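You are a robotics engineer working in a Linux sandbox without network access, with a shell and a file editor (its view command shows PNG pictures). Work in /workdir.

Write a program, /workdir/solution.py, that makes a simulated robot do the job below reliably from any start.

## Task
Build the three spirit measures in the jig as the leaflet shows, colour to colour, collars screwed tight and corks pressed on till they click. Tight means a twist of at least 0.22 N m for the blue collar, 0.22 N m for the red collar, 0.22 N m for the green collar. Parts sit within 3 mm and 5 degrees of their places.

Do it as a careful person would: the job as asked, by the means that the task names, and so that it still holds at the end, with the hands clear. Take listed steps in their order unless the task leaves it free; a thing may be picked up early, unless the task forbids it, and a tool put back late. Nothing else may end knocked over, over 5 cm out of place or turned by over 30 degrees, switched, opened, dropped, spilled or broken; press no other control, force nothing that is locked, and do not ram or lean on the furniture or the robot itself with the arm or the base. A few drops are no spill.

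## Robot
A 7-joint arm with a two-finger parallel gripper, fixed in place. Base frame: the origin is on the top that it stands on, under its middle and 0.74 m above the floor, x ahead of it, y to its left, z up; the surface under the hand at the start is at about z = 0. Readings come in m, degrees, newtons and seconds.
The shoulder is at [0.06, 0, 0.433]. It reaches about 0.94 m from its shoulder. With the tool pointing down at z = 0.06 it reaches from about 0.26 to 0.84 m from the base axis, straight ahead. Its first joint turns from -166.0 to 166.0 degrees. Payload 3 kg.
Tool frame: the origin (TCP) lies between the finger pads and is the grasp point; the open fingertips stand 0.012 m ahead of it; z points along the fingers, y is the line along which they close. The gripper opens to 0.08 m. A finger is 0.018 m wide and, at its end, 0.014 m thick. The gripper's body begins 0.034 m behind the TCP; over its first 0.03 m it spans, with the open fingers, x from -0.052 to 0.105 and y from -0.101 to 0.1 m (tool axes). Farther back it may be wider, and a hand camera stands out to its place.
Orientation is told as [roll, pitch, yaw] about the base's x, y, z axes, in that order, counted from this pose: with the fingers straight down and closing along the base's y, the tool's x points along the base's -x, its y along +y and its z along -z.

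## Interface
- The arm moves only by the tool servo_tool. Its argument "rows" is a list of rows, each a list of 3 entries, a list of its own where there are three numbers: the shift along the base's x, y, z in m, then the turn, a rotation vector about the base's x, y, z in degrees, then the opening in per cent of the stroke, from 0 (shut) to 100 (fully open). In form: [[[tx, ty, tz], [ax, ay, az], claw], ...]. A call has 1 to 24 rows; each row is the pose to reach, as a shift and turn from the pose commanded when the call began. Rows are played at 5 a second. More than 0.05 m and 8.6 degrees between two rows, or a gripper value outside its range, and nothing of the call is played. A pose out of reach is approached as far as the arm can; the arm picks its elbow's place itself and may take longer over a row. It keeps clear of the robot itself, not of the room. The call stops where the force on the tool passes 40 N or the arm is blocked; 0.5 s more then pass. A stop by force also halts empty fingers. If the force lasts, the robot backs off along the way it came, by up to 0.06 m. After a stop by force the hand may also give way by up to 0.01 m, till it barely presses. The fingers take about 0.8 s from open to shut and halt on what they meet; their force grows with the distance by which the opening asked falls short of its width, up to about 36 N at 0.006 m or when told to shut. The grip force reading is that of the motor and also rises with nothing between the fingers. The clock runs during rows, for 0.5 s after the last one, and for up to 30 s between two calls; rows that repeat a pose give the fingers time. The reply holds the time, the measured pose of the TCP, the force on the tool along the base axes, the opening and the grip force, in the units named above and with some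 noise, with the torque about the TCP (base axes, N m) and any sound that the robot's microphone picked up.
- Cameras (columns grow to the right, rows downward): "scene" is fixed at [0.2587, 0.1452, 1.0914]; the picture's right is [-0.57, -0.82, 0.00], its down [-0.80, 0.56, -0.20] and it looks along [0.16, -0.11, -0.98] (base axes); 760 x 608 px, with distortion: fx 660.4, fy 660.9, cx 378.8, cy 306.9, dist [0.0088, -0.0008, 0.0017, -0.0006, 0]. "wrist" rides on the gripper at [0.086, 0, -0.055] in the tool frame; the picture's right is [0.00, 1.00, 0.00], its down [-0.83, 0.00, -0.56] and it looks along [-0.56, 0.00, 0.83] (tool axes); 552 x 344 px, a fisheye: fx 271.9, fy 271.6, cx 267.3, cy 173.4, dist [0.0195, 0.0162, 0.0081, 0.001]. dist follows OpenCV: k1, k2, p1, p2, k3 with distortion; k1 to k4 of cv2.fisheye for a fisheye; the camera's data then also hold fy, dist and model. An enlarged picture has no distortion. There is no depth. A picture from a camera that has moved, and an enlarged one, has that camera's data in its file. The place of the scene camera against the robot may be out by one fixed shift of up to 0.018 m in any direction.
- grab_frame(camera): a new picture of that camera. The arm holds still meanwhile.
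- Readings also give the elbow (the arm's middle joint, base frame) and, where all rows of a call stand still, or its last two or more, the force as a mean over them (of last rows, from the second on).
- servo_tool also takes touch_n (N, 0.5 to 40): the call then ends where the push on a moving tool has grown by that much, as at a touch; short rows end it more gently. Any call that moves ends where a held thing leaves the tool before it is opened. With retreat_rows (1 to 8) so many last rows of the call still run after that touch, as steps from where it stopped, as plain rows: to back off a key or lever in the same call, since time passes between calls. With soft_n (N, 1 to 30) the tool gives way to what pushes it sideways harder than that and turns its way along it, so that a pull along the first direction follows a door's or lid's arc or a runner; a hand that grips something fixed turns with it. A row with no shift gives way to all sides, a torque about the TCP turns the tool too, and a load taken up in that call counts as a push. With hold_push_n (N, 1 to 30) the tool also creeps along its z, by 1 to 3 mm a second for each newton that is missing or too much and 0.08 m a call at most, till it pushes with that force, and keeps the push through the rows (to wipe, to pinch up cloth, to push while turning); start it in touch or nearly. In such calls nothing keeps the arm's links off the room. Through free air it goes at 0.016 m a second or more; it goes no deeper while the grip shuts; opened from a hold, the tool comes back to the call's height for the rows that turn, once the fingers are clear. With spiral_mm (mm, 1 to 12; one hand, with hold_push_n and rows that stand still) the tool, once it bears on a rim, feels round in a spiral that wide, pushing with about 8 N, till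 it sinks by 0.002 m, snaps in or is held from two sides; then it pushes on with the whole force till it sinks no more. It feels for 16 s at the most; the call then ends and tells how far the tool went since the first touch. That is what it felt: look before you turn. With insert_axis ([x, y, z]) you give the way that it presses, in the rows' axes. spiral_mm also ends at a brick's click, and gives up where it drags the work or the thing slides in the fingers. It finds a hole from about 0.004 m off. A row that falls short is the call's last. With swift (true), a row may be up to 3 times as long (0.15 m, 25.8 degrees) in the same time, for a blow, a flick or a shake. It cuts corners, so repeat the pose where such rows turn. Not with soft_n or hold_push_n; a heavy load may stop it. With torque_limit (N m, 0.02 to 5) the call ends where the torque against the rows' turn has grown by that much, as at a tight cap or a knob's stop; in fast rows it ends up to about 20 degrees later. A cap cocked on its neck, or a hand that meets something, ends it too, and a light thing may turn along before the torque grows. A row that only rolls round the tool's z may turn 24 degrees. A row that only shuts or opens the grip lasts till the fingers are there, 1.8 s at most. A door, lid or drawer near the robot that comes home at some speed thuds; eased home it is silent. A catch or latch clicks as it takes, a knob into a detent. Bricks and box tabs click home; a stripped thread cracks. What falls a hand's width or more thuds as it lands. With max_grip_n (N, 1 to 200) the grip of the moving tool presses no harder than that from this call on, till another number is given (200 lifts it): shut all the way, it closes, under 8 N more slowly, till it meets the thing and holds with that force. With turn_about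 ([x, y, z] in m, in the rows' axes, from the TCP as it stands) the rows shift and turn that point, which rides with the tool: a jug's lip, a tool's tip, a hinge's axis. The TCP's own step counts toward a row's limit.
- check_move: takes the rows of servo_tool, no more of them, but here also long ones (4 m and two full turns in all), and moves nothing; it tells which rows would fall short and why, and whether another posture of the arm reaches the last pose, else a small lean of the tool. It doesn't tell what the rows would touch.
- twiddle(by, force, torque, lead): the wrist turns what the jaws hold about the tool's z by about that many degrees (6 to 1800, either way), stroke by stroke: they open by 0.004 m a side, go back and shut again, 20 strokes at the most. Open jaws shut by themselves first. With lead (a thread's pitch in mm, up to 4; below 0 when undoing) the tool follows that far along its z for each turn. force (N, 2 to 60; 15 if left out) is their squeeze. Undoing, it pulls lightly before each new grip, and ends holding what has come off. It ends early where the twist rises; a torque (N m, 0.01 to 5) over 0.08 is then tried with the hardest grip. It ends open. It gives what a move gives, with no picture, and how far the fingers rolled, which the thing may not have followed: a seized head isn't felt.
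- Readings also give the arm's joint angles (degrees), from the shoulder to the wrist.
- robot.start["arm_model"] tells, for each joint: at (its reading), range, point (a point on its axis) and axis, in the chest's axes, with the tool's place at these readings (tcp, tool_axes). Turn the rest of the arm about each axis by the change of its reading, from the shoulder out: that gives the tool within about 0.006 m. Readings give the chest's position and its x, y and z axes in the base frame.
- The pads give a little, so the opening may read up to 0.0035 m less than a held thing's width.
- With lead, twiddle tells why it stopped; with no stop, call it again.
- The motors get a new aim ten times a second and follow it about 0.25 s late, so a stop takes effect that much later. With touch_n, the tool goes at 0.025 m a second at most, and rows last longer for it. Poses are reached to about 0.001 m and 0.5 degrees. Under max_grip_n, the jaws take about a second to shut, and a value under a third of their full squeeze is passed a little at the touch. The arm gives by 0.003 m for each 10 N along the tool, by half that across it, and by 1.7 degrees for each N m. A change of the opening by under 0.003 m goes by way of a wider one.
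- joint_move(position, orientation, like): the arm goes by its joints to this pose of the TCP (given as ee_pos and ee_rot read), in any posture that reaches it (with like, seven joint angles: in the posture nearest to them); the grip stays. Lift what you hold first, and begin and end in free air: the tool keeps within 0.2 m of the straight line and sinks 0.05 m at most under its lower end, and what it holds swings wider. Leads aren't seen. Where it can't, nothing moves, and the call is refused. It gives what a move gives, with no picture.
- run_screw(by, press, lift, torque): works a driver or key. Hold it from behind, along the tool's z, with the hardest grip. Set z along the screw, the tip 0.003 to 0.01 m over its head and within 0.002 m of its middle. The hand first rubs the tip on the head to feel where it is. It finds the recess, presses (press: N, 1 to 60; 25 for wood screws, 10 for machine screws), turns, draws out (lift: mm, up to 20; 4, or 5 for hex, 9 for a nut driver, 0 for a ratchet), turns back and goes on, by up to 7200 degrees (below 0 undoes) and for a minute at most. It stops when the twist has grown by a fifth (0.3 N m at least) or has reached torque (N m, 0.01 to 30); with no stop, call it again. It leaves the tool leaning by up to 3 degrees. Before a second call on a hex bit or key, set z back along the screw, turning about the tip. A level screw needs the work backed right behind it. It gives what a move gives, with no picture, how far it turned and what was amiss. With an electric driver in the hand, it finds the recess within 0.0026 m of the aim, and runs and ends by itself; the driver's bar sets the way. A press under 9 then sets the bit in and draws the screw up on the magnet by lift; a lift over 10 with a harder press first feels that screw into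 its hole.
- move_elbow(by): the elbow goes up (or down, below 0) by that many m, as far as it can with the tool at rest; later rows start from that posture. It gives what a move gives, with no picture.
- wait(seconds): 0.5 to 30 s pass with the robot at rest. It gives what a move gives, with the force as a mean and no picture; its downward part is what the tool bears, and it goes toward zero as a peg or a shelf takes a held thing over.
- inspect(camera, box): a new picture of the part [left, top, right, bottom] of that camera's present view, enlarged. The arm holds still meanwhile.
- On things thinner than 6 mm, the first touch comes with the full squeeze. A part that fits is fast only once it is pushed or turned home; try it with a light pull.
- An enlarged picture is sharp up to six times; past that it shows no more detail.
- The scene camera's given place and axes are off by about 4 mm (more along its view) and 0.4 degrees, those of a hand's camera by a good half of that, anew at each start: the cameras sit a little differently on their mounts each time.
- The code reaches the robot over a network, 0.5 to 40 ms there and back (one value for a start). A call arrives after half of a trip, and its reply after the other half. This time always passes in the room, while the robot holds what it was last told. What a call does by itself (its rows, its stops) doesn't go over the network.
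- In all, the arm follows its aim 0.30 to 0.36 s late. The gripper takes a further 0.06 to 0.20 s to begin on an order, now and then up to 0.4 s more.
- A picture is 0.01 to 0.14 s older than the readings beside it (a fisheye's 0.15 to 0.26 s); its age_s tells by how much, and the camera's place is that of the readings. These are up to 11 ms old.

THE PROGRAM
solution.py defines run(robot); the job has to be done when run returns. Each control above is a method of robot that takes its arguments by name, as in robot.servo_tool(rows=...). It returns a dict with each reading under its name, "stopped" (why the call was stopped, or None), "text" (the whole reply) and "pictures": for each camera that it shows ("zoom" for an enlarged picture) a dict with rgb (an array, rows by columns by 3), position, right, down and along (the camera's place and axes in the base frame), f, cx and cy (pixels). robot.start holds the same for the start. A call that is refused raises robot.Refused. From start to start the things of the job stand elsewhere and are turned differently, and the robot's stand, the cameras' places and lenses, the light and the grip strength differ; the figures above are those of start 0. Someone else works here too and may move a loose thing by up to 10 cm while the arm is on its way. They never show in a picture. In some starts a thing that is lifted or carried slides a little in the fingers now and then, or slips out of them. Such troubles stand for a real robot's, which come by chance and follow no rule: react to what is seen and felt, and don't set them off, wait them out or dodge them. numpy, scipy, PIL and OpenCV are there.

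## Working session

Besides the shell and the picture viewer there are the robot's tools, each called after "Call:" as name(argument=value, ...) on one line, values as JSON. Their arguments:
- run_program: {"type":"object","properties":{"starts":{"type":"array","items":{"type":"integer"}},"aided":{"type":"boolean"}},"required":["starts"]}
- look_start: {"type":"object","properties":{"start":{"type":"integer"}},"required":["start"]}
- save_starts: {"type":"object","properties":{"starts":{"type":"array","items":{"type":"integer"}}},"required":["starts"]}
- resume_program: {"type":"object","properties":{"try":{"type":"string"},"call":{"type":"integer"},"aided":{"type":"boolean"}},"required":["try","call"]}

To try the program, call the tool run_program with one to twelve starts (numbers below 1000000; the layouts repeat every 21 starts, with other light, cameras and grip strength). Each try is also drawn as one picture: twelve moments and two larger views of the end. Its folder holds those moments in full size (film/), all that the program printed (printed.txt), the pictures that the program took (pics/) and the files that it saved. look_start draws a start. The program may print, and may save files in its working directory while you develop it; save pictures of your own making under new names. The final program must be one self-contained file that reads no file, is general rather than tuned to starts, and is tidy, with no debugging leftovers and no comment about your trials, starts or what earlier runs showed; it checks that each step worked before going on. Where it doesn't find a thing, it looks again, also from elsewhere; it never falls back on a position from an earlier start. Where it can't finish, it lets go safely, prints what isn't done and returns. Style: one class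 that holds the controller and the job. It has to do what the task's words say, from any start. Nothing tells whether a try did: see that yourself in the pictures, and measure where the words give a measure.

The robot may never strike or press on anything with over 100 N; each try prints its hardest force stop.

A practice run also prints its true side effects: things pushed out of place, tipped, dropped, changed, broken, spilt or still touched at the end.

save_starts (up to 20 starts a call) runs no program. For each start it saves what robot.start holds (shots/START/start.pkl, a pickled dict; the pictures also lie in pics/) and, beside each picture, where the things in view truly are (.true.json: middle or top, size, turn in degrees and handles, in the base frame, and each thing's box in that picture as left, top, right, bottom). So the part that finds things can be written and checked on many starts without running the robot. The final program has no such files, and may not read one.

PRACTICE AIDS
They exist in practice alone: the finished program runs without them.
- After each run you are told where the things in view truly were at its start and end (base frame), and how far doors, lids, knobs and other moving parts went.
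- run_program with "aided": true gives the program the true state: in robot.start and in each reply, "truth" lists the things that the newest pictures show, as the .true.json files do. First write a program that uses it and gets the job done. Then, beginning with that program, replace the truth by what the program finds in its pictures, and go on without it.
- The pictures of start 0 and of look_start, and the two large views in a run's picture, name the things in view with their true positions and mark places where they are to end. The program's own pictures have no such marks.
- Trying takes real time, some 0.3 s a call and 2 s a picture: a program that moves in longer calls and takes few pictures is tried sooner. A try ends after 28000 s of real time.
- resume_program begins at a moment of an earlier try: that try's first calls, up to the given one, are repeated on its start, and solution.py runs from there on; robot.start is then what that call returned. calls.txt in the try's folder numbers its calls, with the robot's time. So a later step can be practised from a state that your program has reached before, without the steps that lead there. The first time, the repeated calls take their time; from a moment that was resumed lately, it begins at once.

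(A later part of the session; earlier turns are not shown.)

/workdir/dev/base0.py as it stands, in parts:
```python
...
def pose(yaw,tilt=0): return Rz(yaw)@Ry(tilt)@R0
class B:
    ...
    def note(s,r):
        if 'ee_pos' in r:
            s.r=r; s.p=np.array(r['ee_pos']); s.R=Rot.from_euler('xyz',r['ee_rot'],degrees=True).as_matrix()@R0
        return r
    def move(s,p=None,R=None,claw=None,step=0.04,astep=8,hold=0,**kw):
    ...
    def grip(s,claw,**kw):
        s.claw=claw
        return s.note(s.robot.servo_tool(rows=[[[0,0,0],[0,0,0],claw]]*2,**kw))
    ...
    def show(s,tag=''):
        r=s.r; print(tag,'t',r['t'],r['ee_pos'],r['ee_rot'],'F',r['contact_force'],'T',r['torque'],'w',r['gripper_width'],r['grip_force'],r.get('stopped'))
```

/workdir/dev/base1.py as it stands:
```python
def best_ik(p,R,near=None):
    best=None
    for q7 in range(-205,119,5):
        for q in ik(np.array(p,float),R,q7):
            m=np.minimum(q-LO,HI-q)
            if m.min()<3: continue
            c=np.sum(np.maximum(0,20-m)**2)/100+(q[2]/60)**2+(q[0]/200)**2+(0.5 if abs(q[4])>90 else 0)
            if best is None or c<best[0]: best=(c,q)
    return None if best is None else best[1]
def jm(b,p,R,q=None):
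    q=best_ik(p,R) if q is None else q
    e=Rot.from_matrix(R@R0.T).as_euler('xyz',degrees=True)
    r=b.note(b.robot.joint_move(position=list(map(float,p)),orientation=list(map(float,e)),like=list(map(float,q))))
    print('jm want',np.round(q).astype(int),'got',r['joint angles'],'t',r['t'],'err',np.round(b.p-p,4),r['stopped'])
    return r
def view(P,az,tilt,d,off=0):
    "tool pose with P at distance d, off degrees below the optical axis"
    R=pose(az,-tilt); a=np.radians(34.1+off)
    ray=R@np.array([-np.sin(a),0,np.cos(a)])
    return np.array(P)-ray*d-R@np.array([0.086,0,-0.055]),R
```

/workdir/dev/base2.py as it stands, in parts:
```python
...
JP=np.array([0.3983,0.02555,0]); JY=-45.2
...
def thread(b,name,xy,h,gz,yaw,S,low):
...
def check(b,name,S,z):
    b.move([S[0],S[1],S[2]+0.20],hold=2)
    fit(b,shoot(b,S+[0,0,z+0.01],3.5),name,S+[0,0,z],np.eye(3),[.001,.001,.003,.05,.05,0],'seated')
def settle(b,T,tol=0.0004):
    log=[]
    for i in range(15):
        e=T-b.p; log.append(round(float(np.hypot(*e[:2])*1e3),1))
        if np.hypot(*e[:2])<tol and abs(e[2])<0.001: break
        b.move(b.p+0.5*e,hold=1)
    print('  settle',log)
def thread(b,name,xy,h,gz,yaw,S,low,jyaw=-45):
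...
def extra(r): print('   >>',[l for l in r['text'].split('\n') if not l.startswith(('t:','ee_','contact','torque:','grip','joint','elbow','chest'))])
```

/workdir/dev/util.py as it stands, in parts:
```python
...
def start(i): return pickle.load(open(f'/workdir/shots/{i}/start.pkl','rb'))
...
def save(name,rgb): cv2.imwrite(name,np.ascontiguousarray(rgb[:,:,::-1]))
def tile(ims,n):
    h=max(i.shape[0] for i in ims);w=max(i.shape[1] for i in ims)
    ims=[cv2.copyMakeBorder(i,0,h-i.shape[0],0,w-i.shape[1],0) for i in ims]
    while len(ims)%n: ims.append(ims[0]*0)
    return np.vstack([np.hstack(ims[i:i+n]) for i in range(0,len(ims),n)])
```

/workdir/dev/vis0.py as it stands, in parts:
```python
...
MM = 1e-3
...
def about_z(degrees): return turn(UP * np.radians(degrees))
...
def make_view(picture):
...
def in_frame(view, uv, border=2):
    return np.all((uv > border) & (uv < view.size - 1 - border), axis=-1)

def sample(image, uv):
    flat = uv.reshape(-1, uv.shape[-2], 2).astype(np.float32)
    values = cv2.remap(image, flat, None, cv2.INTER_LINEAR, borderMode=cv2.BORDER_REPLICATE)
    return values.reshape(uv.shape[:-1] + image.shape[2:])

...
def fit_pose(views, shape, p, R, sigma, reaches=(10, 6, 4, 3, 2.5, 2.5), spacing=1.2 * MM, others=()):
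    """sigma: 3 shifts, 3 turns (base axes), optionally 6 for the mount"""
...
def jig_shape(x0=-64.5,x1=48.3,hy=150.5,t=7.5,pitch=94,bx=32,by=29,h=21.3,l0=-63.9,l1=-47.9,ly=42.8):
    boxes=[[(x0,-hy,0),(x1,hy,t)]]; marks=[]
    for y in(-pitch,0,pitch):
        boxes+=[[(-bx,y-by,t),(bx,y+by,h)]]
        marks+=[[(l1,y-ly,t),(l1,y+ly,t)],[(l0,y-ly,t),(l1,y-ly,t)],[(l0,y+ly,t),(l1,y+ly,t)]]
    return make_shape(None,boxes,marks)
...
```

```bash
cd /workdir/runs/010_start0; grep -v '^down\|^STOP' printed.txt | cut -c1-135; tail -2 calls.txt;  python3 -c "
import sys; sys.path.insert(0,'/workdir/dev')
from util import *
fs=sorted(glob.glob('fit*png'))
ims=[cv2.resize(cv2.imread(fs[i-1])[:,:,::-1],None,fx=0.6,fy=0.6,interpolation=cv2.INTER_AREA) for i in (4,12,14,16,18)]
save('/tmp/m1.png',tile(ims,5))"
```

```text
  fit 1 table seal [451.82 -77.85   0.  ] d [-1.18  1.15  0.  ] rot [0. 0. 0.] sup 0.56
  settle [1.1, 1.2, 1.1, 0.2]
shut t 33.4 [0.4517, -0.0781, 0.0131] [0.0, -0.1, -0.2] F [-0.9, -0.1, 0.3] T [0.01, -0.02, 0.0] w 0.0373 35.9 None
  fit 2 hand seal [399.22  23.17 185.37] d [ 0.2  -0.69 -0.83] rot [ 3.00e-02  1.15e+00 -4.44e+01] sup 0.85
  fit 3 stack tall body [398.56  25.24   7.82] d [ 0.26 -0.31  0.02] rot [7.00e-02 1.00e-02 4.48e+01] sup 0.76
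  settle [0.8, 0.4, 0.4, 0.9, 0.8, 0.6, 0.5, 0.5, 0.4]
over t 48.9 [0.3979, 0.0258, 0.1897] [0.1, 0.2, -44.6] F [-0.4, -0.1, -0.6] T [0.0, 0.02, 0.02] w 0.0373 35.8 None
in t 51.6 [0.3988, 0.0253, 0.1409] [0.1, 0.2, -44.6] F [0.0, 0.0, -0.5] T [-0.02, 0.0, 0.03] w 0.0373 35.6 None
  settle [0.6, 0.8, 0.4, 0.4, 0.6, 0.5, 0.5, 0.4]
  part z [  0.32077124  -0.88065059 118.47380028]
   >> ['mean force: [-0.15, -0.03, 0.07]']
  fit 4 seated seal [398.66  24.67  65.16] d [ 0.36 -0.88 -0.64] rot [0.71 0.41 0.  ] sup 0.77
  fit 5 table plunger [501.55  -1.87   0.  ] d [-1.45  1.13  0.  ] rot [0. 0. 0.] sup 0.82
  settle [0.6]
shut t 68.9 [0.5009, -0.0016, 0.0278] [-0.1, 0.2, -45.3] F [1.0, -0.1, -0.2] T [0.01, -0.01, -0.01] w 0.0139 35.8 None
  fit 6 hand plunger [399.32  27.31 184.99] d [ 0.63 -1.1  -0.42] rot [-0.51 -0.96  0.5 ] sup 0.77
  fit 7 stack tall body [398.67  25.36   7.95] d [ 0.37 -0.19  0.15] rot [ 1.00e-02 -7.00e-02  4.48e+01] sup 0.75
  settle [2.8, 1.7, 2.0, 2.0, 1.1, 0.8, 1.2, 0.7, 1.0, 1.0, 1.1, 0.9, 0.8, 0.6, 0.7]
over t 91.6 [0.3971, 0.0271, 0.2039] [0.2, -0.2, -44.9] F [0.3, -0.4, -0.1] T [0.01, 0.03, 0.04] w 0.0139 36.2 None
in t 94.9 [0.3969, 0.0252, 0.1408] [0.2, -0.2, -44.9] F [0.1, 0.5, -1.1] T [-0.01, 0.0, 0.01] w 0.0139 36.2 None
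  settle [1.4, 0.2]
  part z [ 1.70132080e-02 -4.41365581e-01  1.04685613e+02]
  fit 8 seated plunger [397.84  25.78  82.35] d [-0.46  0.23  0.55] rot [0.16 0.16 0.  ] sup 0.78
  fit 9 table tube [ 331.13 -255.37    0.  ] d [-0.87  0.63  0.  ] rot [0. 0. 0.] sup 0.45
  settle [2.5, 1.2, 0.8, 0.8, 0.6]
shut t 112.1 [0.3308, -0.255, 0.0465] [0.2, 0.1, -44.9] F [-0.9, 0.0, 0.9] T [-0.01, -0.02, 0.01] w 0.0349 35.9 None
  fit 10 hand tube [397.97  23.96 184.67] d [ 1.03 -0.86 -1.63] rot [ 0.16 -0.03  0.  ] sup 0.65
  fit 11 stack tall body [398.45  25.45   7.84] d [ 0.15 -0.1   0.04] rot [-2.00e-02  1.00e-02  4.48e+01] sup 0.73
  settle [1.7, 0.6, 0.8, 0.8, 0.6, 0.6, 0.8, 0.5, 0.5, 0.5, 0.8, 1.2, 0.1]
over t 132.5 [0.3971, 0.027, 0.2241] [0.1, 0.0, -44.9] F [0.7, -0.7, -1.0] T [0.01, -0.03, 0.0] w 0.0349 35.8 None
in t 136.7 [0.3962, 0.026, 0.14] [0.1, 0.0, -44.9] F [0.9, 0.2, 0.1] T [0.0, 0.0, -0.01] w 0.0349 36.2 None
  settle [1.2, 0.3]
  part z [-0.13484548 -0.08909589 83.86759271]
  fit 12 seated tube [399.13  25.21  73.26] d [ 0.83 -0.34 -0.54] rot [0.28 0.27 0.  ] sup 0.61
  fit 13 table spacer [ 170.05 -241.49    0.  ] d [-0.95  0.51  0.  ] rot [0. 0. 0.] sup 0.56
  settle [2.0, 2.1, 1.0, 0.2]
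shut t 153.8 [0.1698, -0.2415, 0.0242] [-0.1, -0.2, -60.1] F [-0.1, 0.3, -0.2] T [-0.03, 0.01, -0.01] w 0.0347 35.7 None
  fit 14 hand spacer [ 181.88 -230.12  185.52] d [-0.18 -1.39 -1.68] rot [0.82 0.76 1.  ] sup 0.82
  fit 15 stack tall body [398.28  25.3    7.43] d [-0.02 -0.25 -0.37] rot [ 0.29 -0.11 44.8 ] sup 0.54
  settle [329.7, 324.2, 317.7, 311.9, 303.7, 294.4, 287.5, 276.0, 262.6, 130.5, 66.5, 34.1, 16.8, 8.3, 3.9]
over t 175.0 [0.3969, 0.024, 0.2027] [-0.2, 1.9, -59.0] F [-0.5, -0.3, -1.1] T [-0.01, 0.02, -0.03] w 0.0343 33.9 None
in t 178.3 [0.4008, 0.0258, 0.1382] [-0.2, 1.8, -59.0] F [-1.1, 1.2, 1.9] T [0.0, -0.01, -0.02] w 0.0343 34.2 None
  settle [2.2, 1.3, 0.1]
  part z [-5.43851916e-02 -1.13953363e+00  1.04697522e+02]
  fit 16 seated spacer [398.69  24.79 111.25] d [ 0.39 -0.76 -0.55] rot [1.14 0.35 0.  ] sup 0.75
  fit 17 table collar [ 531.2  -126.33    0.  ] d [-0.8   0.67  0.  ] rot [0. 0. 0.] sup 0.58
  settle [1.7, 0.3]
shut t 192.3 [0.5314, -0.1266, 0.0137] [-0.2, -0.1, -45.1] F [-0.2, -0.6, 1.2] T [-0.01, -0.01, 0.0] w 0.0427 35.8 None
  fit 18 hand collar [398.33  25.34 188.11] d [ 0.01 -0.68 -1.19] rot [ 0.63  0.4  -0.1 ] sup 0.80
  fit 19 stack tall body [398.48  25.69   7.7 ] d [ 0.18  0.14 -0.1 ] rot [-8.00e-02 -2.00e-02  4.48e+01] sup 0.55
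  settle [0.7, 0.7, 0.5, 0.4, 0.7, 0.7, 0.7, 0.7, 0.7, 0.7, 0.5, 0.4, 1.0, 0.3]
over t 213.4 [0.3984, 0.0266, 0.1909] [0.3, -0.3, -45.2] F [0.2, 0.3, -0.1] T [-0.03, 0.03, -0.02] w 0.0427 35.5 None
in t 216.1 [0.3981, 0.0259, 0.1514] [0.3, -0.5, -45.2] F [-0.1, -1.1, 1.3] T [-0.05, 0.01, -0.01] w 0.0427 36.4 stopped in row 11: the 
  part z [-2.30832158e-01 -5.18159337e-02  1.28709058e+02]
   >> ["stopped in row 11: the force on the tool changed by as much as was asked; the commanded pose now lies on the row's line, as far
174 213.4 s servo_tool
175 216.1 s servo_tool
```

View /tmp/m1.png

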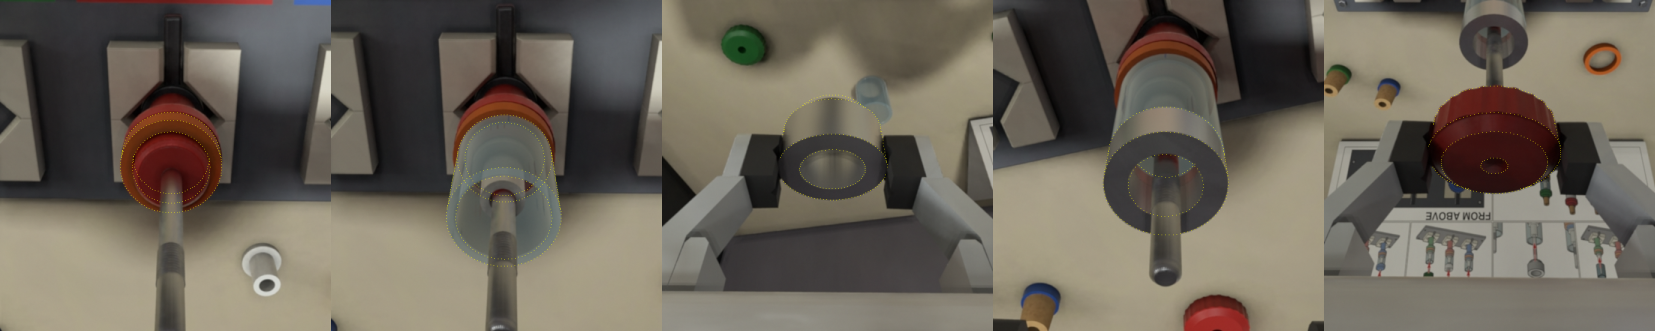

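```bash
cd /workdir/dev; cat vis0.py base0.py kin_body.py base1.py base2.py - > ../solution.py <<'E'
def run(robot):
    b=B(robot); S=JP+[0,0,0.0078]; b.claw=0
    b.grip(0); b.show('start'); print(b.r['joint angles'])
    r=b.note(robot.twiddle(by=60,force=20,torque=0.3,lead=1.25)); b.show('tw'); extra(r)
    for i in range(4):
        r=b.note(robot.twiddle(by=720,force=20,torque=0.3,lead=1.25)); b.show('tw'); extra(r)
        if 'twist' in r['text'] or 'tight' in r['text']: break
    print({k:v for k,v in r.items() if k!='text'})
    b.grip(80); check(b,'collar',S,0.125)
    thread(b,'cork',(0.422,-0.171),0.03,0.026,-45,S,0.14); extra(b.r)
    for i in range(6):
        r=b.move(b.p-[0,0,0.003],step=0.001,touch_n=8,hold=2); b.show('press'); extra(r)
        if 'click' in r['text'] or abs(r['contact_force'][2])>28: break
    print({k:v for k,v in r.items() if k!='text'})
    b.grip(60); check(b,'cork',S,0.139)
E
```

```text
(no output)
```

Call:
resume_program(try="runs/010_start0", call=175)

```text
start 0: the program ran to its end; ended at 359 s after 36 calls; force stops 0; side effects: none; picture: runs/011_start0/film.png
truly, at the start (base frame, m): blue valve body middle [0.66, 0.263, 0.075], turned 61.0 degrees; seal ring middle [0.453, -0.079, 0.004], turned 134.0 degrees; plunger middle [0.832, 0.21, 0.013], turned 18.0 degrees; sight tube middle [0.273, -0.138, 0.022], turned -71.0 degrees; red valve body middle [0.614, 0.185, 0.082], turned -105.0 degrees; seal ring middle [0.563, 0.032, 0.004], turned 152.0 degrees; plunger middle [0.503, -0.003, 0.013], turned -3.0 degrees; sight tube middle [0.332, -0.256, 0.022], turned -150.0 degrees; spacer ring middle [0.171, -0.242, 0.011], turned 8.0 degrees; green valve body middle [0.697, 0.098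, 0.075], turned 35.0 degrees; seal ring middle [0.486, 0.267, 0.004], turned 146.0 degrees; plunger middle [0.412, 0.194, 0.013], turned -152.0 degrees; sight tube middle [0.294, -0.326, 0.022], turned 22.0 degrees; blue collar middle [0.313, 0.169, 0.007], turned 29.0 degrees; blue cork middle [0.422, -0.171, 0.015], turned -133.0 degrees; red collar middle [0.532, -0.127, 0.007], turned 142.0 degrees
truly, at the end (base frame, m): blue valve body middle [0.66, 0.263, 0.075], turned 61.0 degrees; seal ring middle [0.399, 0.025, 0.071], turned 91.0 degrees; plunger middle [0.832, 0.21, 0.013], turned 18.0 degrees; sight tube middle [0.273, -0.138, 0.022], turned -71.0 degrees; red valve body middle [0.399, 0.025, 0.09], turned -134.0 degrees; seal ring middle [0.563, 0.032, 0.004], turned 152.0 degrees; plunger middle [0.399, 0.025, 0.095], turned -2.0 degrees; sight tube middle [0.399, 0.025, 0.097], turned -149.0 degrees; spacer ring middle [0.399, 0.025, 0.123], turned 9.0 degrees; green valve body middle [0.697, 0.098, 0.075], turned 35.0 degrees; seal ring middle [0.486, 0.267, 0.004], turned 146.0 degrees; plunger middle [0.412, 0.194, 0.013], turned -152.0 degrees; sight tube middle [0.294, -0.326, 0.022], turned 22.0 degrees; blue collar middle [0.313, 0.169, 0.007], turned 29.0 degrees; blue cork middle [0.399, 0.025, 0.163], turned -124.0 degrees; red collar middle [0.399, 0.025, 0.141], turned 114.0 degrees
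3, 0.1735] [-0.1, -0.2, -45.1] F [-0.1, 0.3, 0.1] T [0.0, 0.0, -0.01] w 0.0184 36.5 stopped in row 4: the force on the tool changed by as much as was asked; the commanded pose now lies on the row's line, as far along as the tool got
   >> ["stopped in row 4: the force on the tool changed by as much as was asked; the commanded pose now lies on the row's line, as far along as the tool got"]
STOP stopped in row 5: the force on the tool changed by as much as was asked; the commanded pose now lies on the row's line, as far along as the tool got
press t 354.9 [0.3985, 0.0262, 0.1734] [-0.1, -0.1, -45.1] F [0.0, -0.8, 0.7] T [0.01, -0.02, 0.0] w 0.0184 36.0 stopped in row 5: the force on the tool changed by as much as was asked; the commanded pose now lies on the row's line, as far along as the tool got
   >> ["stopped in row 5: the force on the tool changed by as much as was asked; the commanded pose now lies on the row's line, as far along as the tool got"]
STOP stopped in row 6: the force on the tool changed by as much as was asked; the commanded pose now lies on the row's line, as far along as the tool got
press t 356.6 [0.3991, 0.0264, 0.1734] [-0.2, -0.1, -45.1] F [0.0, 1.1, 0.3] T [-0.01, 0.01, -0.02] w 0.0184 35.9 stopped in row 6: the force on the tool changed by as much as was asked; the commanded pose now lies on the row's line, as far along as the tool got
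   >> ['mean force: [-1.01, 1.0, 8.49]', "stopped in row 6: the force on the tool changed by as much as was asked; the commanded pose now lies on the row's line, as far along as the tool got"]
{'stopped': "stopped in row 6: the force on the tool changed by as much as was asked; the commanded pose now lies on the row's line, as far along as the tool got", 't': 356.6, 'ee_pos': [0.3991, 0.0264, 0.1734], 'ee_rot': [-0.2, -0.1, -45.1], 'contact_force': [0.0, 1.1, 0.3], 'mean force': [-1.01, 1.0, 8.49], 'torque': [-0.01, 0.01, -0.02], 'gripper_width': 0.0184, 'grip_force': 35.9, 'joint angles': [-79.6, -42.7, 102.6, 158.7, 78.7, 42.3, -2.5], 'elbow': [0.1006, 0.2371, 0.6536], "joints allow a turn about the tool's z of": [120.0, -250.0], 'chest position': [-0.0, 0.0001, 0.4328], 'chest axes': [[1.0, 0.0, 0.0], [0.0, 1.0, 0.0], [0.0, 0.0, 1.0]], 'stopped in row 6': "the force on the tool changed by as much as was asked; the commanded pose now lies on the row's line, as far along as the tool got", 'pictures': {}}
  fit 5 seated cork [398.79  25.43 145.96] d [ 0.49 -0.12 -0.84] rot [0.29 0.48 0.  ] sup 0.93
```

```bash
cd /workdir/runs/011_start0; grep -v '^down\|^STOP' printed.txt | cut -c1-420 | head -24
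```

```text
start t 216.5 [0.3981, 0.0259, 0.1518] [0.2, -0.2, -44.8] F [0.1, -1.4, 0.5] T [-0.11, 0.01, -0.02] w 0.0426 35.8 None
[-76.0, -67.4, 104.7, 157.3, 94.7, 63.4, -6.7]
tw t 223.1 [0.3984, 0.0262, 0.1516] [0.3, 0.0, -105.0] F [0.4, 0.8, 0.4] T [-0.01, -0.01, 0.02] w 0.0649 0.1 None
   >> ['mean force: [0.07, -0.26, 0.08]', 'fingers rolled: 60.0', 'strokes: 1']
tw t 278.9 [0.3988, 0.0256, 0.1502] [1.2, -0.4, -104.5] F [-0.2, 0.5, 0.2] T [-0.01, 0.0, -0.02] w 0.0649 0.0 None
   >> ['mean force: [-0.12, -0.09, 0.07]', 'fingers rolled: 720.0', 'strokes: 5']
tw t 319.8 [0.3974, 0.0264, 0.1503] [-0.3, -1.1, -23.7] F [0.2, -0.1, 0.3] T [-0.01, 0.01, 0.01] w 0.0653 0.1 the twist at the wrist rose to the torque asked for
   >> ['mean force: [-0.06, -0.05, 0.05]', 'fingers rolled: 319.0', 'strokes: 4', 'stopped: the twist at the wrist rose to the torque asked for']
{'stopped': 'the twist at the wrist rose to the torque asked for', 't': 319.8, 'ee_pos': [0.3974, 0.0264, 0.1503], 'ee_rot': [-0.3, -1.1, -23.7], 'contact_force': [0.2, -0.1, 0.3], 'mean force': [-0.06, -0.05, 0.05], 'torque': [-0.01, 0.01, 0.01], 'gripper_width': 0.0653, 'grip_force': 0.1, 'joint angles': [-86.7, -39.9, 111.5, 157.6, 83.2, 35.9, -27.2], 'elbow': [0.1247, 0.228, 0.6579], 'chest position': [-0.0, 0.00
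  fit 1 seated collar [398.64  25.9  132.65] d [ 0.34  0.35 -0.15] rot [0.19 0.88 0.  ] sup 0.69
  fit 2 table cork [ 420.88 -170.67    0.  ] d [-1.12  0.33  0.  ] rot [0. 0. 0.] sup 0.66
  settle [1.5, 0.4]
shut t 331.3 [0.4208, -0.1711, 0.0249] [-0.2, -0.1, -45.1] F [0.7, -0.5, -0.1] T [0.03, 0.01, 0.01] w 0.0193 35.6 None
  fit 3 hand cork [400.64  24.43 189.5 ] d [ 0.56 -1.   -2.7 ] rot [0.06 0.4  0.  ] sup 0.94
  fit 4 stack tall body [398.61  25.87   7.68] d [ 0.31  0.32 -0.12] rot [-1.20e-01  3.00e-02  4.48e+01] sup 0.53
  settle [1.3, 1.2, 0.6, 0.6, 0.9, 0.3, 0.4]
over t 344.4 [0.3975, 0.0267, 0.2036] [-0.2, -0.1, -45.1] F [-0.5, 0.0, 0.6] T [0.01, 0.0, -0.01] w 0.0185 36.2 None
in t 346.6 [0.3974, 0.0269, 0.1738] [-0.1, -0.3, -45.1] F [0.6, -0.3, 1.5] T [-0.05, -0.04, 0.01] w 0.0185 36.0 stopped in row 8: the force on the tool changed by as much as was asked; the commanded pose now lies on the row's line, as far along as the tool got
  part z [ -0.16276387   0.74503969 138.40012133]
   >> ["stopped in row 8: the force on the tool changed by as much as was asked; the commanded pose now lies on the row's line, as far along as the tool got"]
press t 348.5 [0.3982, 0.027, 0.1734] [-0.2, -0.2, -45.1] F [0.4, -0.3, 6.1] T [0.0, 0.05, -0.04] w 0.0185 36.3 None
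   >> ['mean force: [0.31, -1.13, 6.32]']
press t 350.1 [0.3984, 0.0268, 0.1734] [-0.2, -0.2, -45.1] F [0.1, -0.2, 1.0] T [-0.02, -0.03, 0.0] w 0.0185 36.4 stopped in row 5: the force on the tool changed by as much as was asked; the commanded pose now lies on the row's line, as far along as the tool got
   >> ["stopped in row 5: the force on the tool changed by as much as was asked; the commanded pose now lies on the row's line, as far along as the tool got"]
```

```bash
cd /workdir/runs/011_start0; grep -ci 'click\|sound\|heard' printed.txt; tail -14 calls.txt; cd /workdir/dev; cat vis0.py base0.py kin_body.py base1.py base2.py - > ../solution.py <<'E'
def run(robot):
    b=B(robot); S=JP+[0,0,0.0078]; b.claw=0
    for i in range(8):
        r=b.note(robot.servo_tool(rows=[[[0,0,-0.0015],[0,0,0],0]]*3)); b.show('press'); extra(r)
        if 'click' in r['text'] or abs(r['contact_force'][2])>33: break
    print([k for k in r])
    b.move(b.p+[0,0,0.012],step=0.002,touch_n=40); b.show('pull'); extra(b.r)
    b.grip(60); check(b,'cork',S,0.139)
E
```

```text
0
198 341.1 s servo_tool
199 342.1 s servo_tool
200 343.3 s servo_tool
201 344.4 s servo_tool
202 346.6 s servo_tool
203 348.5 s servo_tool
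204 350.1 s servo_tool
205 352.0 s servo_tool
206 353.3 s servo_tool
207 354.9 s servo_tool
208 356.6 s servo_tool
209 357.9 s servo_tool
210 359.2 s servo_tool
211 359.2 s inspect
```

Call:
resume_program(try="runs/011_start0", call=202)

```text
start 0: the program ran to its end; ended at 361 s after 13 calls; force stops 0; side effects: none; picture: runs/012_start0/film.png
truly, at the start (base frame, m): blue valve body middle [0.66, 0.263, 0.075], turned 61.0 degrees; seal ring middle [0.453, -0.079, 0.004], turned 134.0 degrees; plunger middle [0.832, 0.21, 0.013], turned 18.0 degrees; sight tube middle [0.273, -0.138, 0.022], turned -71.0 degrees; red valve body middle [0.614, 0.185, 0.082], turned -105.0 degrees; seal ring middle [0.563, 0.032, 0.004], turned 152.0 degrees; plunger middle [0.503, -0.003, 0.013], turned -3.0 degrees; sight tube middle [0.332, -0.256, 0.022], turned -150.0 degrees; spacer ring middle [0.171, -0.242, 0.011], turned 8.0 degrees; green valve body middle [0.697, 0.098, 0.075], turned 35.0 degrees; seal ring middle [0.486, 0.267, 0.004], turned 146.0 degrees; plunger middle [0.412, 0.194, 0.013], turned -152.0 degrees; sight tube middle [0.294, -0.326, 0.022], turned 22.0 degrees; blue collar middle [0.313, 0.169, 0.007], turned 29.0 degrees; blue cork middle [0.422, -0.171, 0.015], turned -133.0 degrees; red collar middle [0.532, -0.127, 0.007], turned 142.0 degrees
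truly, at the end (base frame, m): blue valve body middle [0.66, 0.263, 0.075], turned 61.0 degrees; seal ring middle [0.399, 0.025, 0.071], turned 91.0 degrees; plunger middle [0.832, 0.21, 0.013], turned 18.0 degrees; sight tube middle [0.273, -0.138, 0.022], turned -71.0 degrees; red valve body middle [0.399, 0.025, 0.09], turned -134.0 degrees; seal ring middle [0.563, 0.032, 0.004], turned 152.0 degrees; plunger middle [0.399, 0.025, 0.095], turned -3.0 degrees; sight tube middle [0.399, 0.024, 0.097], turned -149.0 degrees; spacer ring middle [0.399, 0.024, 0.123], turned 9.0 degrees; green valve body middle [0.697, 0.098, 0.075], turned 35.0 degrees; seal ring middle [0.486, 0.267, 0.004], turned 146.0 degrees; plunger middle [0.412, 0.194, 0.013], turned -152.0 degrees; sight tube middle [0.294, -0.326, 0.022], turned 22.0 degrees; blue collar middle [0.313, 0.169, 0.007], turned 29.0 degrees; blue cork middle [0.4, 0.024, 0.163], turned -132.0 degrees; red collar middle [0.399, 0.025, 0.141], turned 112.0 degrees
press t 347.1 [0.3977, 0.0273, 0.1734] [-0.6, -0.5, -44.9] F [1.6, -1.4, 2.9] T [-0.08, -0.07, 0.03] w 0.019 35.7 None
   >> ['mean force: [1.26, -1.44, 3.62]']
press t 348.4 [0.3987, 0.0266, 0.1729] [-0.6, -0.3, -44.9] F [1.5, -1.5, 8.3] T [0.0, 0.04, 0.0] w 0.019 36.3 None
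   >> ['mean force: [1.53, -1.56, 8.0]']
press t 349.7 [0.3991, 0.026, 0.1728] [-0.6, -0.3, -44.9] F [-0.8, 0.4, 12.9] T [0.02, 0.06, -0.01] w 0.019 35.6 None
   >> ['mean force: [-0.6, -0.17, 13.04]']
press t 351.0 [0.3991, 0.026, 0.1727] [-0.6, -0.3, -44.9] F [-0.8, 0.5, 16.8] T [0.0, 0.04, -0.02] w 0.019 36.1 None
   >> ['mean force: [-0.92, -0.02, 16.61]']
press t 352.3 [0.3992, 0.026, 0.172] [-0.5, -0.4, -45.0] F [-1.6, 0.6, 20.2] T [0.0, 0.01, -0.01] w 0.0191 35.9 None
   >> ['mean force: [-1.02, 0.46, 21.04]']
press t 353.6 [0.3991, 0.0259, 0.1701] [-0.5, -0.4, -45.0] F [-0.1, 0.0, 20.3] T [0.04, 0.02, -0.07] w 0.0196 36.1 None
   >> ['mean force: [-1.01, 0.22, 21.09]']
press t 354.9 [0.3992, 0.0259, 0.1695] [-0.5, -0.4, -45.0] F [-1.2, -0.7, 21.9] T [0.04, 0.0, -0.02] w 0.0196 36.5 None
   >> ['mean force: [-0.54, -0.25, 21.04]']
press t 356.2 [0.3993, 0.0263, 0.168] [-0.5, -0.5, -45.0] F [0.9, -1.3, 21.2] T [-0.05, -0.02, 0.0] w 0.0197 36.2 None
   >> ['mean force: [1.15, -2.44, 20.83]']
['stopped', 'text', 't', 'ee_pos', 'ee_rot', 'contact_force', 'mean force', 'torque', 'gripper_width', 'grip_force', 'joint angles', 'elbow', "joints allow a turn about the tool's z of", 'chest position', 'chest axes', 'pictures']
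pull t 358.3 [0.3981, 0.028, 0.1733] [-0.6, -0.3, -44.9] F [0.5, -0.4, 0.0] T [0.02, 0.01, -0.04] w 0.0197 36.1 None
   >> []
  fit 1 seated cork [399.57  24.55 145.97] d [ 1.27 -1.   -0.83] rot [0.39 0.49 0.  ] sup 0.94
```

```bash
cd /workdir/dev; python3 -c "
from util import *
p=start(0)['pictures']['scene']
d=p['along']+p['right']*(596-p['cx'])/p['f']+p['down']*(189-p['cy'])/p['f']; print(p['position']+d*(0.008-p['position'][2])/d[2])
d=p['along']+p['right']*(483-p['cx'])/p['f']+p['down']*(253-p['cy'])/p['f']; print(p['position']+d*(0.008-p['position'][2])/d[2])
"; grep -n . ../runs/011_start0/calls.txt | sed -n 175,186p
```

```text
[ 0.39106427 -0.40741679  0.008     ]
[ 0.41121624 -0.17788062  0.008     ]
175:175 215.4 s servo_tool
176:176 216.5 s servo_tool
177:177 223.1 s twiddle
178:178 278.9 s twiddle
179:179 319.8 s twiddle
180:180 321.6 s servo_tool
181:181 323.1 s servo_tool
182:182 323.1 s grab_frame
183:183 323.2 s inspect
184:184 325.1 s servo_tool
185:185 327.0 s servo_tool
186:186 327.0 s inspect
```

```bash
cd /workdir/dev; cat vis0.py base0.py kin_body.py base1.py base2.py - > ../solution.py <<'E'
def run(robot):
    b=B(robot); S=JP+[0,0,0.0078]
    b.move([0.38,-0.2,0.22],pose(10))
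    thread(b,'cork',(0.402,-0.400),0.03,0.026,45,S,0.14); extra(b.r)
    for i in range(6):
        r=b.note(robot.servo_tool(rows=[[[0,0,-0.0015],[0,0,0],0]]*3)); b.show('press'); extra(r)
    b.grip(60); check(b,'cork',S,0.139)
    b.grip(0); b.move(S+[0,0,0.169+0.016],hold=1); settle(b,S+[0,0,0.169+0.016])
    b.move(b.p-[0,0,0.008],step=0.002,touch_n=5); b.show('top')
    for i in range(7):
        r=b.note(robot.servo_tool(rows=[[[0,0,-0.0015],[0,0,0],0]]*3)); b.show('press'); extra(r)
    b.move(b.p+[0,0,0.03]); b.grip(60); check(b,'cork',S,0.139)
E
```

```text
(no output)
```

Call:
resume_program(try="runs/011_start0", call=181)

```text
start 0: the program ran to its end; ended at 401 s after 65 calls; force stops 0; side effects: none; picture: runs/013_start0/film.png
truly, at the start (base frame, m): blue valve body middle [0.66, 0.263, 0.075], turned 61.0 degrees; seal ring middle [0.453, -0.079, 0.004], turned 134.0 degrees; plunger middle [0.832, 0.21, 0.013], turned 18.0 degrees; sight tube middle [0.273, -0.138, 0.022], turned -71.0 degrees; red valve body middle [0.614, 0.185, 0.082], turned -105.0 degrees; seal ring middle [0.563, 0.032, 0.004], turned 152.0 degrees; plunger middle [0.503, -0.003, 0.013], turned -3.0 degrees; sight tube middle [0.332, -0.256, 0.022], turned -150.0 degrees; spacer ring middle [0.171, -0.242, 0.011], turned 8.0 degrees; green valve body middle [0.697, 0.098, 0.075], turned 35.0 degrees; seal ring middle [0.486, 0.267, 0.004], turned 146.0 degrees; plunger middle [0.412, 0.194, 0.013], turned -152.0 degrees; sight tube middle [0.294, -0.326, 0.022], turned 22.0 degrees; blue collar middle [0.313, 0.169, 0.007], turned 29.0 degrees; blue cork middle [0.422, -0.171, 0.015], turned -133.0 degrees; red collar middle [0.532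, -0.127, 0.007], turned 142.0 degrees
truly, at the end (base frame, m): blue valve body middle [0.66, 0.263, 0.075], turned 61.0 degrees; seal ring middle [0.399, 0.025, 0.071], turned 91.0 degrees; plunger middle [0.832, 0.21, 0.013], turned 18.0 degrees; sight tube middle [0.273, -0.138, 0.022], turned -71.0 degrees; red valve body middle [0.4, 0.024, 0.09], turned -134.0 degrees; seal ring middle [0.563, 0.032, 0.004], turned 152.0 degrees; plunger middle [0.4, 0.025, 0.095], turned -3.0 degrees; sight tube middle [0.4, 0.024, 0.097], turned -149.0 degrees; spacer ring middle [0.399, 0.024, 0.123], turned 9.0 degrees; green valve body middle [0.697, 0.098, 0.075], turned 35.0 degrees; seal ring middle [0.486, 0.267, 0.004], turned 146.0 degrees; plunger middle [0.412, 0.194, 0.013], turned -152.0 degrees; sight tube middle [0.294, -0.326, 0.022], turned 22.0 degrees; blue collar middle [0.313, 0.169, 0.007], turned 29.0 degrees; blue cork middle [0.422, -0.171, 0.015], turned -133.0 degrees; red collar middle [0.4, 0.024, 0.141], turned 112.0 degrees
9, 0.07, 0.01] w 0.0187 36.0 None
   >> ['mean force: [0.98, -1.85, 5.83]']
press t 365.0 [0.399, 0.0262, 0.175] [0.2, -0.3, -44.8] F [0.4, -2.0, 11.4] T [-0.05, 0.07, -0.01] w 0.0187 35.9 None
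   >> ['mean force: [-0.1, -1.26, 10.73]']
press t 366.3 [0.399, 0.0261, 0.1749] [0.2, -0.3, -44.8] F [0.9, -0.9, 13.3] T [-0.05, 0.1, -0.02] w 0.0187 35.9 None
   >> ['mean force: [-0.11, -1.08, 14.1]']
press t 367.6 [0.3991, 0.0261, 0.1748] [0.3, -0.4, -44.8] F [-0.9, -0.5, 20.0] T [-0.03, 0.02, -0.05] w 0.0187 36.1 None
   >> ['mean force: [-1.26, -0.35, 19.97]']
press t 368.9 [0.3993, 0.026, 0.1734] [0.3, -0.4, -44.9] F [-1.3, -0.6, 19.4] T [-0.02, 0.08, -0.04] w 0.0188 36.1 None
   >> ['mean force: [-1.2, -0.49, 20.0]']
  fit 4 seated cork [399.24  24.9  146.58] d [ 0.94 -0.65 -0.22] rot [0.35 0.42 0.  ] sup 0.92
  settle [0.5, 0.5, 0.5, 0.9, 0.7, 0.7, 1.1, 0.9, 0.6, 0.8, 0.3]
STOP stopped in row 3: the force on the tool changed by as much as was asked; the commanded pose now lies on the row's line, as far along as the tool got
top t 387.6 [0.3988, 0.0257, 0.1913] [0.2, 0.0, -44.9] F [-0.7, 0.9, 1.4] T [0.0, -0.01, 0.0] w 0.0001 28.1 stopped in row 3: the force on the tool changed by as much as was asked; the commanded pose now lies on the row's line, as far along as the tool got
press t 388.9 [0.3982, 0.025, 0.1914] [0.3, 0.0, -44.9] F [-0.1, 0.9, 3.3] T [0.01, 0.01, -0.02] w 0.0001 28.3 None
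   >> ['mean force: [-0.46, 0.37, 3.0]']
press t 390.2 [0.3984, 0.0251, 0.1913] [0.3, 0.0, -44.9] F [0.6, 0.0, 5.9] T [0.02, 0.06, 0.02] w 0.0001 28.4 None
   >> ['mean force: [-0.78, 0.99, 5.99]']
press t 391.5 [0.3986, 0.0253, 0.1913] [0.2, 0.0, -44.9] F [-1.7, 0.4, 9.3] T [0.06, 0.09, 0.01] w 0.0001 27.5 None
   >> ['mean force: [-1.3, 1.2, 9.07]']
press t 392.8 [0.3989, 0.0254, 0.1908] [0.2, 0.0, -44.9] F [-1.8, 2.5, 15.1] T [0.03, 0.09, 0.02] w 0.0001 28.8 None
   >> ['mean force: [-1.82, 1.28, 14.85]']
press t 394.1 [0.3987, 0.0249, 0.1908] [0.3, 0.0, -44.9] F [-1.6, 2.9, 17.4] T [0.08, 0.06, 0.05] w 0.0001 27.9 None
   >> ['mean force: [-2.5, 2.75, 17.97]']
press t 395.4 [0.3987, 0.0244, 0.1911] [0.4, 0.0, -44.9] F [-2.6, 3.9, 24.2] T [0.11, 0.12, -0.01] w 0.0001 27.9 None
   >> ['mean force: [-2.9, 3.29, 24.32]']
press t 396.7 [0.3989, 0.0241, 0.1911] [0.4, 0.0, -44.9] F [-3.7, 3.7, 29.2] T [0.09, 0.11, 0.01] w 0.0001 27.6 None
   >> ['mean force: [-3.94, 4.94, 29.91]']
  fit 5 seated cork [399.74  24.5  146.94] d [ 1.44 -1.05  0.14] rot [0.42 0.37 0.  ] sup 0.93
```

```bash
cd /workdir/runs/013_start0; grep -v '^down\|^STOP' printed.txt | cut -c1-150 | head -24
```

```text
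  fit 1 table cork [ 401.21 -400.62    0.  ] d [-0.79 -0.62  0.  ] rot [0. 0. 0.] sup 0.67
  settle [1.3, 1.3, 0.7, 0.5]
shut t 334.4 [0.4008, -0.4009, 0.0265] [-0.2, 0.2, 45.1] F [-1.0, -0.7, -1.1] T [0.01, 0.01, 0.01] w 0.0187 36.2 None
  fit 2 hand cork [395.35  23.25 184.24] d [ 0.18 -0.01 -1.96] rot [ 1.80e-01  4.00e-02 -8.98e+01] sup 0.93
  fit 3 stack tall body [398.61  25.55   7.75] d [ 0.31 -0.   -0.05] rot [-3.00e-02  1.40e-01  4.48e+01] sup 0.52
  settle [0.9, 2.1, 0.7, 0.8, 1.5, 0.7, 0.7, 1.2, 0.5, 0.5, 1.0, 1.0, 0.9, 0.6, 0.6]
over t 358.9 [0.3982, 0.0257, 0.2046] [-0.1, 0.0, -44.7] F [0.2, 0.2, -0.4] T [0.02, -0.01, -0.01] w 0.0187 36.1 None
in t 361.1 [0.3991, 0.0265, 0.1751] [-0.2, -0.1, -44.7] F [0.0, -1.2, -0.1] T [-0.04, -0.01, -0.06] w 0.0187 36.3 stopped in row 8: the force on the t
  part z [  1.354749     0.43448395 138.84455371]
   >> ['heard: snap', "stopped in row 8: the force on the tool changed by as much as was asked; the commanded pose now lies on the row's line, as far 
press t 362.4 [0.3991, 0.0266, 0.1751] [0.0, -0.2, -44.8] F [-0.8, -0.8, 2.7] T [-0.11, 0.11, -0.02] w 0.0187 36.1 None
   >> ['mean force: [0.04, -1.48, 2.56]']
press t 363.7 [0.3987, 0.0265, 0.1751] [0.1, -0.3, -44.8] F [1.1, -1.5, 5.5] T [-0.09, 0.07, 0.01] w 0.0187 36.0 None
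   >> ['mean force: [0.98, -1.85, 5.83]']
press t 365.0 [0.399, 0.0262, 0.175] [0.2, -0.3, -44.8] F [0.4, -2.0, 11.4] T [-0.05, 0.07, -0.01] w 0.0187 35.9 None
   >> ['mean force: [-0.1, -1.26, 10.73]']
press t 366.3 [0.399, 0.0261, 0.1749] [0.2, -0.3, -44.8] F [0.9, -0.9, 13.3] T [-0.05, 0.1, -0.02] w 0.0187 35.9 None
   >> ['mean force: [-0.11, -1.08, 14.1]']
press t 367.6 [0.3991, 0.0261, 0.1748] [0.3, -0.4, -44.8] F [-0.9, -0.5, 20.0] T [-0.03, 0.02, -0.05] w 0.0187 36.1 None
   >> ['mean force: [-1.26, -0.35, 19.97]']
press t 368.9 [0.3993, 0.026, 0.1734] [0.3, -0.4, -44.9] F [-1.3, -0.6, 19.4] T [-0.02, 0.08, -0.04] w 0.0188 36.1 None
   >> ['mean force: [-1.2, -0.49, 20.0]']
  fit 4 seated cork [399.24  24.9  146.58] d [ 0.94 -0.65 -0.22] rot [0.35 0.42 0.  ] sup 0.92
  settle [0.5, 0.5, 0.5, 0.9, 0.7, 0.7, 1.1, 0.9, 0.6, 0.8, 0.3]
```

```bash
cd /workdir/dev; cat > t2.py <<'E'
from util import *
from vis0 import *
import util
from vis0 import project as proj
def plan_view(view,xs,ys,z,img=None):
    X,Y=np.meshgrid(xs,ys,indexing='ij'); P=np.stack([X,Y,X*0+z],-1); uv=proj(view,P)
    return sample(view.rgb if img is None else img,uv), in_frame(view,uv)&((P-view.eye)@view.axes[:,2]>0)
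def jig_template(yaw,res):
    g=np.arange(-0.17,0.1701,res); X,Y=np.meshgrid(g,g,indexing='ij'); c,s=np.cos(np.radians(yaw)),np.sin(np.radians(yaw))
    x,y=(c*X+s*Y)*1e3,(-s*X+c*Y)*1e3
    T=np.zeros(X.shape+(3,),np.float32); T[:]=(170,160,130); mask=(x>-75)&(x<60)&(abs(y)<160)
    T[(x>-64)&(x<49)&(abs(y)<150)]=(75,78,85)
    for k,col in zip((94,0,-94),((80,110,190),(180,70,65),(80,150,80))):
        T[(abs(x)<32)&(abs(y-k)<29)&(abs(y-k)>5)&(abs(x)+abs(y-k)>22)]=(190,188,165)
        T[(x>-62)&(x<-48)&(abs(y-k)<42)]=col
    return T,mask
def feat(rgb):
    L=np.log(rgb+30); l=L.mean(-1,keepdims=True); F=l+2*(L-l)
    return cv2.GaussianBlur(F,(0,0),0.7)-cv2.GaussianBlur(F,(0,0),6)
def find_jig(v):
    res=0.004; xs=np.arange(-0.3,0.9,res); ys=np.arange(-0.8,0.9,res)
    im,ok=plan_view(v,xs,ys,0.015); F=feat(im)*ok[...,None]; best=[]
    for yaw in range(-180,180,4):
        T,m=jig_template(yaw,res); T=(feat(T)*m[...,None]).astype(np.float32)
        num=cv2.matchTemplate(F.astype(np.float32),T,cv2.TM_CCORR); en=cv2.matchTemplate((F**2).sum(-1).astype(np.float32),m.astype(np.float32),cv2.TM_CCORR)
        S=num/np.sqrt(np.maximum(en,0)+5)/np.linalg.norm(T); i,j=np.unravel_index(S.argmax(),S.shape)
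        best.append((S[i,j],xs[i]+0.17,ys[j]+0.17,yaw))
    return max(best)
if __name__=='__main__':
  JIG=jig_shape(-63.75,49.3,150.5,7.8,94,32,28.9,21.3,-61.2,-47.9,42.4)
  ims=[];pl=[];J={}
  for i in range(10):
    v=make_view(start(i)['pictures']['scene']); s,x,y,yaw=find_jig(v)
    f=fit_pose([v],JIG,np.array([x,y,0]),about_z(yaw),[.005,.005,0,0,0,.05],reaches=(4,3,2.5),spacing=2*MM); yaw=Rot.from_matrix(f.R).as_rotvec(degrees=True)[2]
    print(i,round(s,2),np.round(f.p,3),round(yaw,1),round(f.support,2),'r',[round(float(np.hypot(*(f.p+f.R@[0,k,0]-[0.06,0,0])[:2])),3) for k in(.094,0,-.094)]); J[i]=(f.p,yaw)
    res=0.004;X,Y=np.meshgrid(np.arange(0.6,-0.45,-res),np.arange(0.85,-0.85,-res),indexing='ij'); P=np.stack([X,Y,X*0],-1)@f.R.T+f.p; uv=proj(v,P)
    o=(sample(v.rgb,uv)*in_frame(v,uv)[...,None]).astype(np.uint8).copy()
    for k in range(-4,7): cv2.line(o,(0,int((0.6-k/10)/res)),(8 if k not in(0,4,5,2) else 500,int((0.6-k/10)/res)),(0,255,255),1)
    for k in range(-8,9): cv2.line(o,(int((0.85-k/10)/res),0),(int((0.85-k/10)/res),8 if k not in (6,7,-6) else 500),(0,255,255),1)
    ims.append(o)
    im,ok=plan_view(v,np.arange(0.3,-0.3,-0.002),np.arange(0.3,-0.3,-0.002),0.1); im=(np.sqrt(im/255)*255*ok[...,None]).astype(np.uint8).copy()
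    for k in range(0,300,50): cv2.line(im,(k,0),(k,300),(0,255,255),1); cv2.line(im,(0,k),(300,k),(0,255,255),1)
    pl.append(im)
  save('/tmp/m1.png',tile(ims,4)); save('/tmp/m2.png',tile(pl,5)); pickle.dump(J,open('jigs.pkl','wb'))
E
time python3 t2.py
```

```text
0 0.83 [0.391 0.017 0.   ] -44.1 0.79 r [0.406, 0.332, 0.271]
1 0.81 [0.27  0.302 0.   ] -0.3 0.96 r [0.448, 0.368, 0.295]
2 0.7 [0.277 0.309 0.   ] 0.4 0.86 r [0.457, 0.378, 0.306]
3 0.4 [0.389 0.028 0.   ] -44.8 0.48 r [0.407, 0.33, 0.266]
4 0.7 [0.254 0.122 0.   ] 44.2 0.91 r [0.229, 0.229, 0.265]
5 0.83 [ 0.366 -0.006  0.   ] -44.9 0.9 r [0.377, 0.306, 0.25]
6 0.82 [0.263 0.193 0.   ] 0.0 0.91 r [0.351, 0.28, 0.226]
7 0.83 [ 0.342 -0.053  0.   ] -45.0 0.87 r [0.349, 0.287, 0.247]
8 0.86 [0.277 0.294 0.   ] 0.3 0.89 r [0.444, 0.365, 0.295]
9 0.85 [0.253 0.399 0.   ] -0.4 0.85 r [0.53, 0.443, 0.361]
real	0m27.277s
user	0m26.921s
sys	0m0.301s
```

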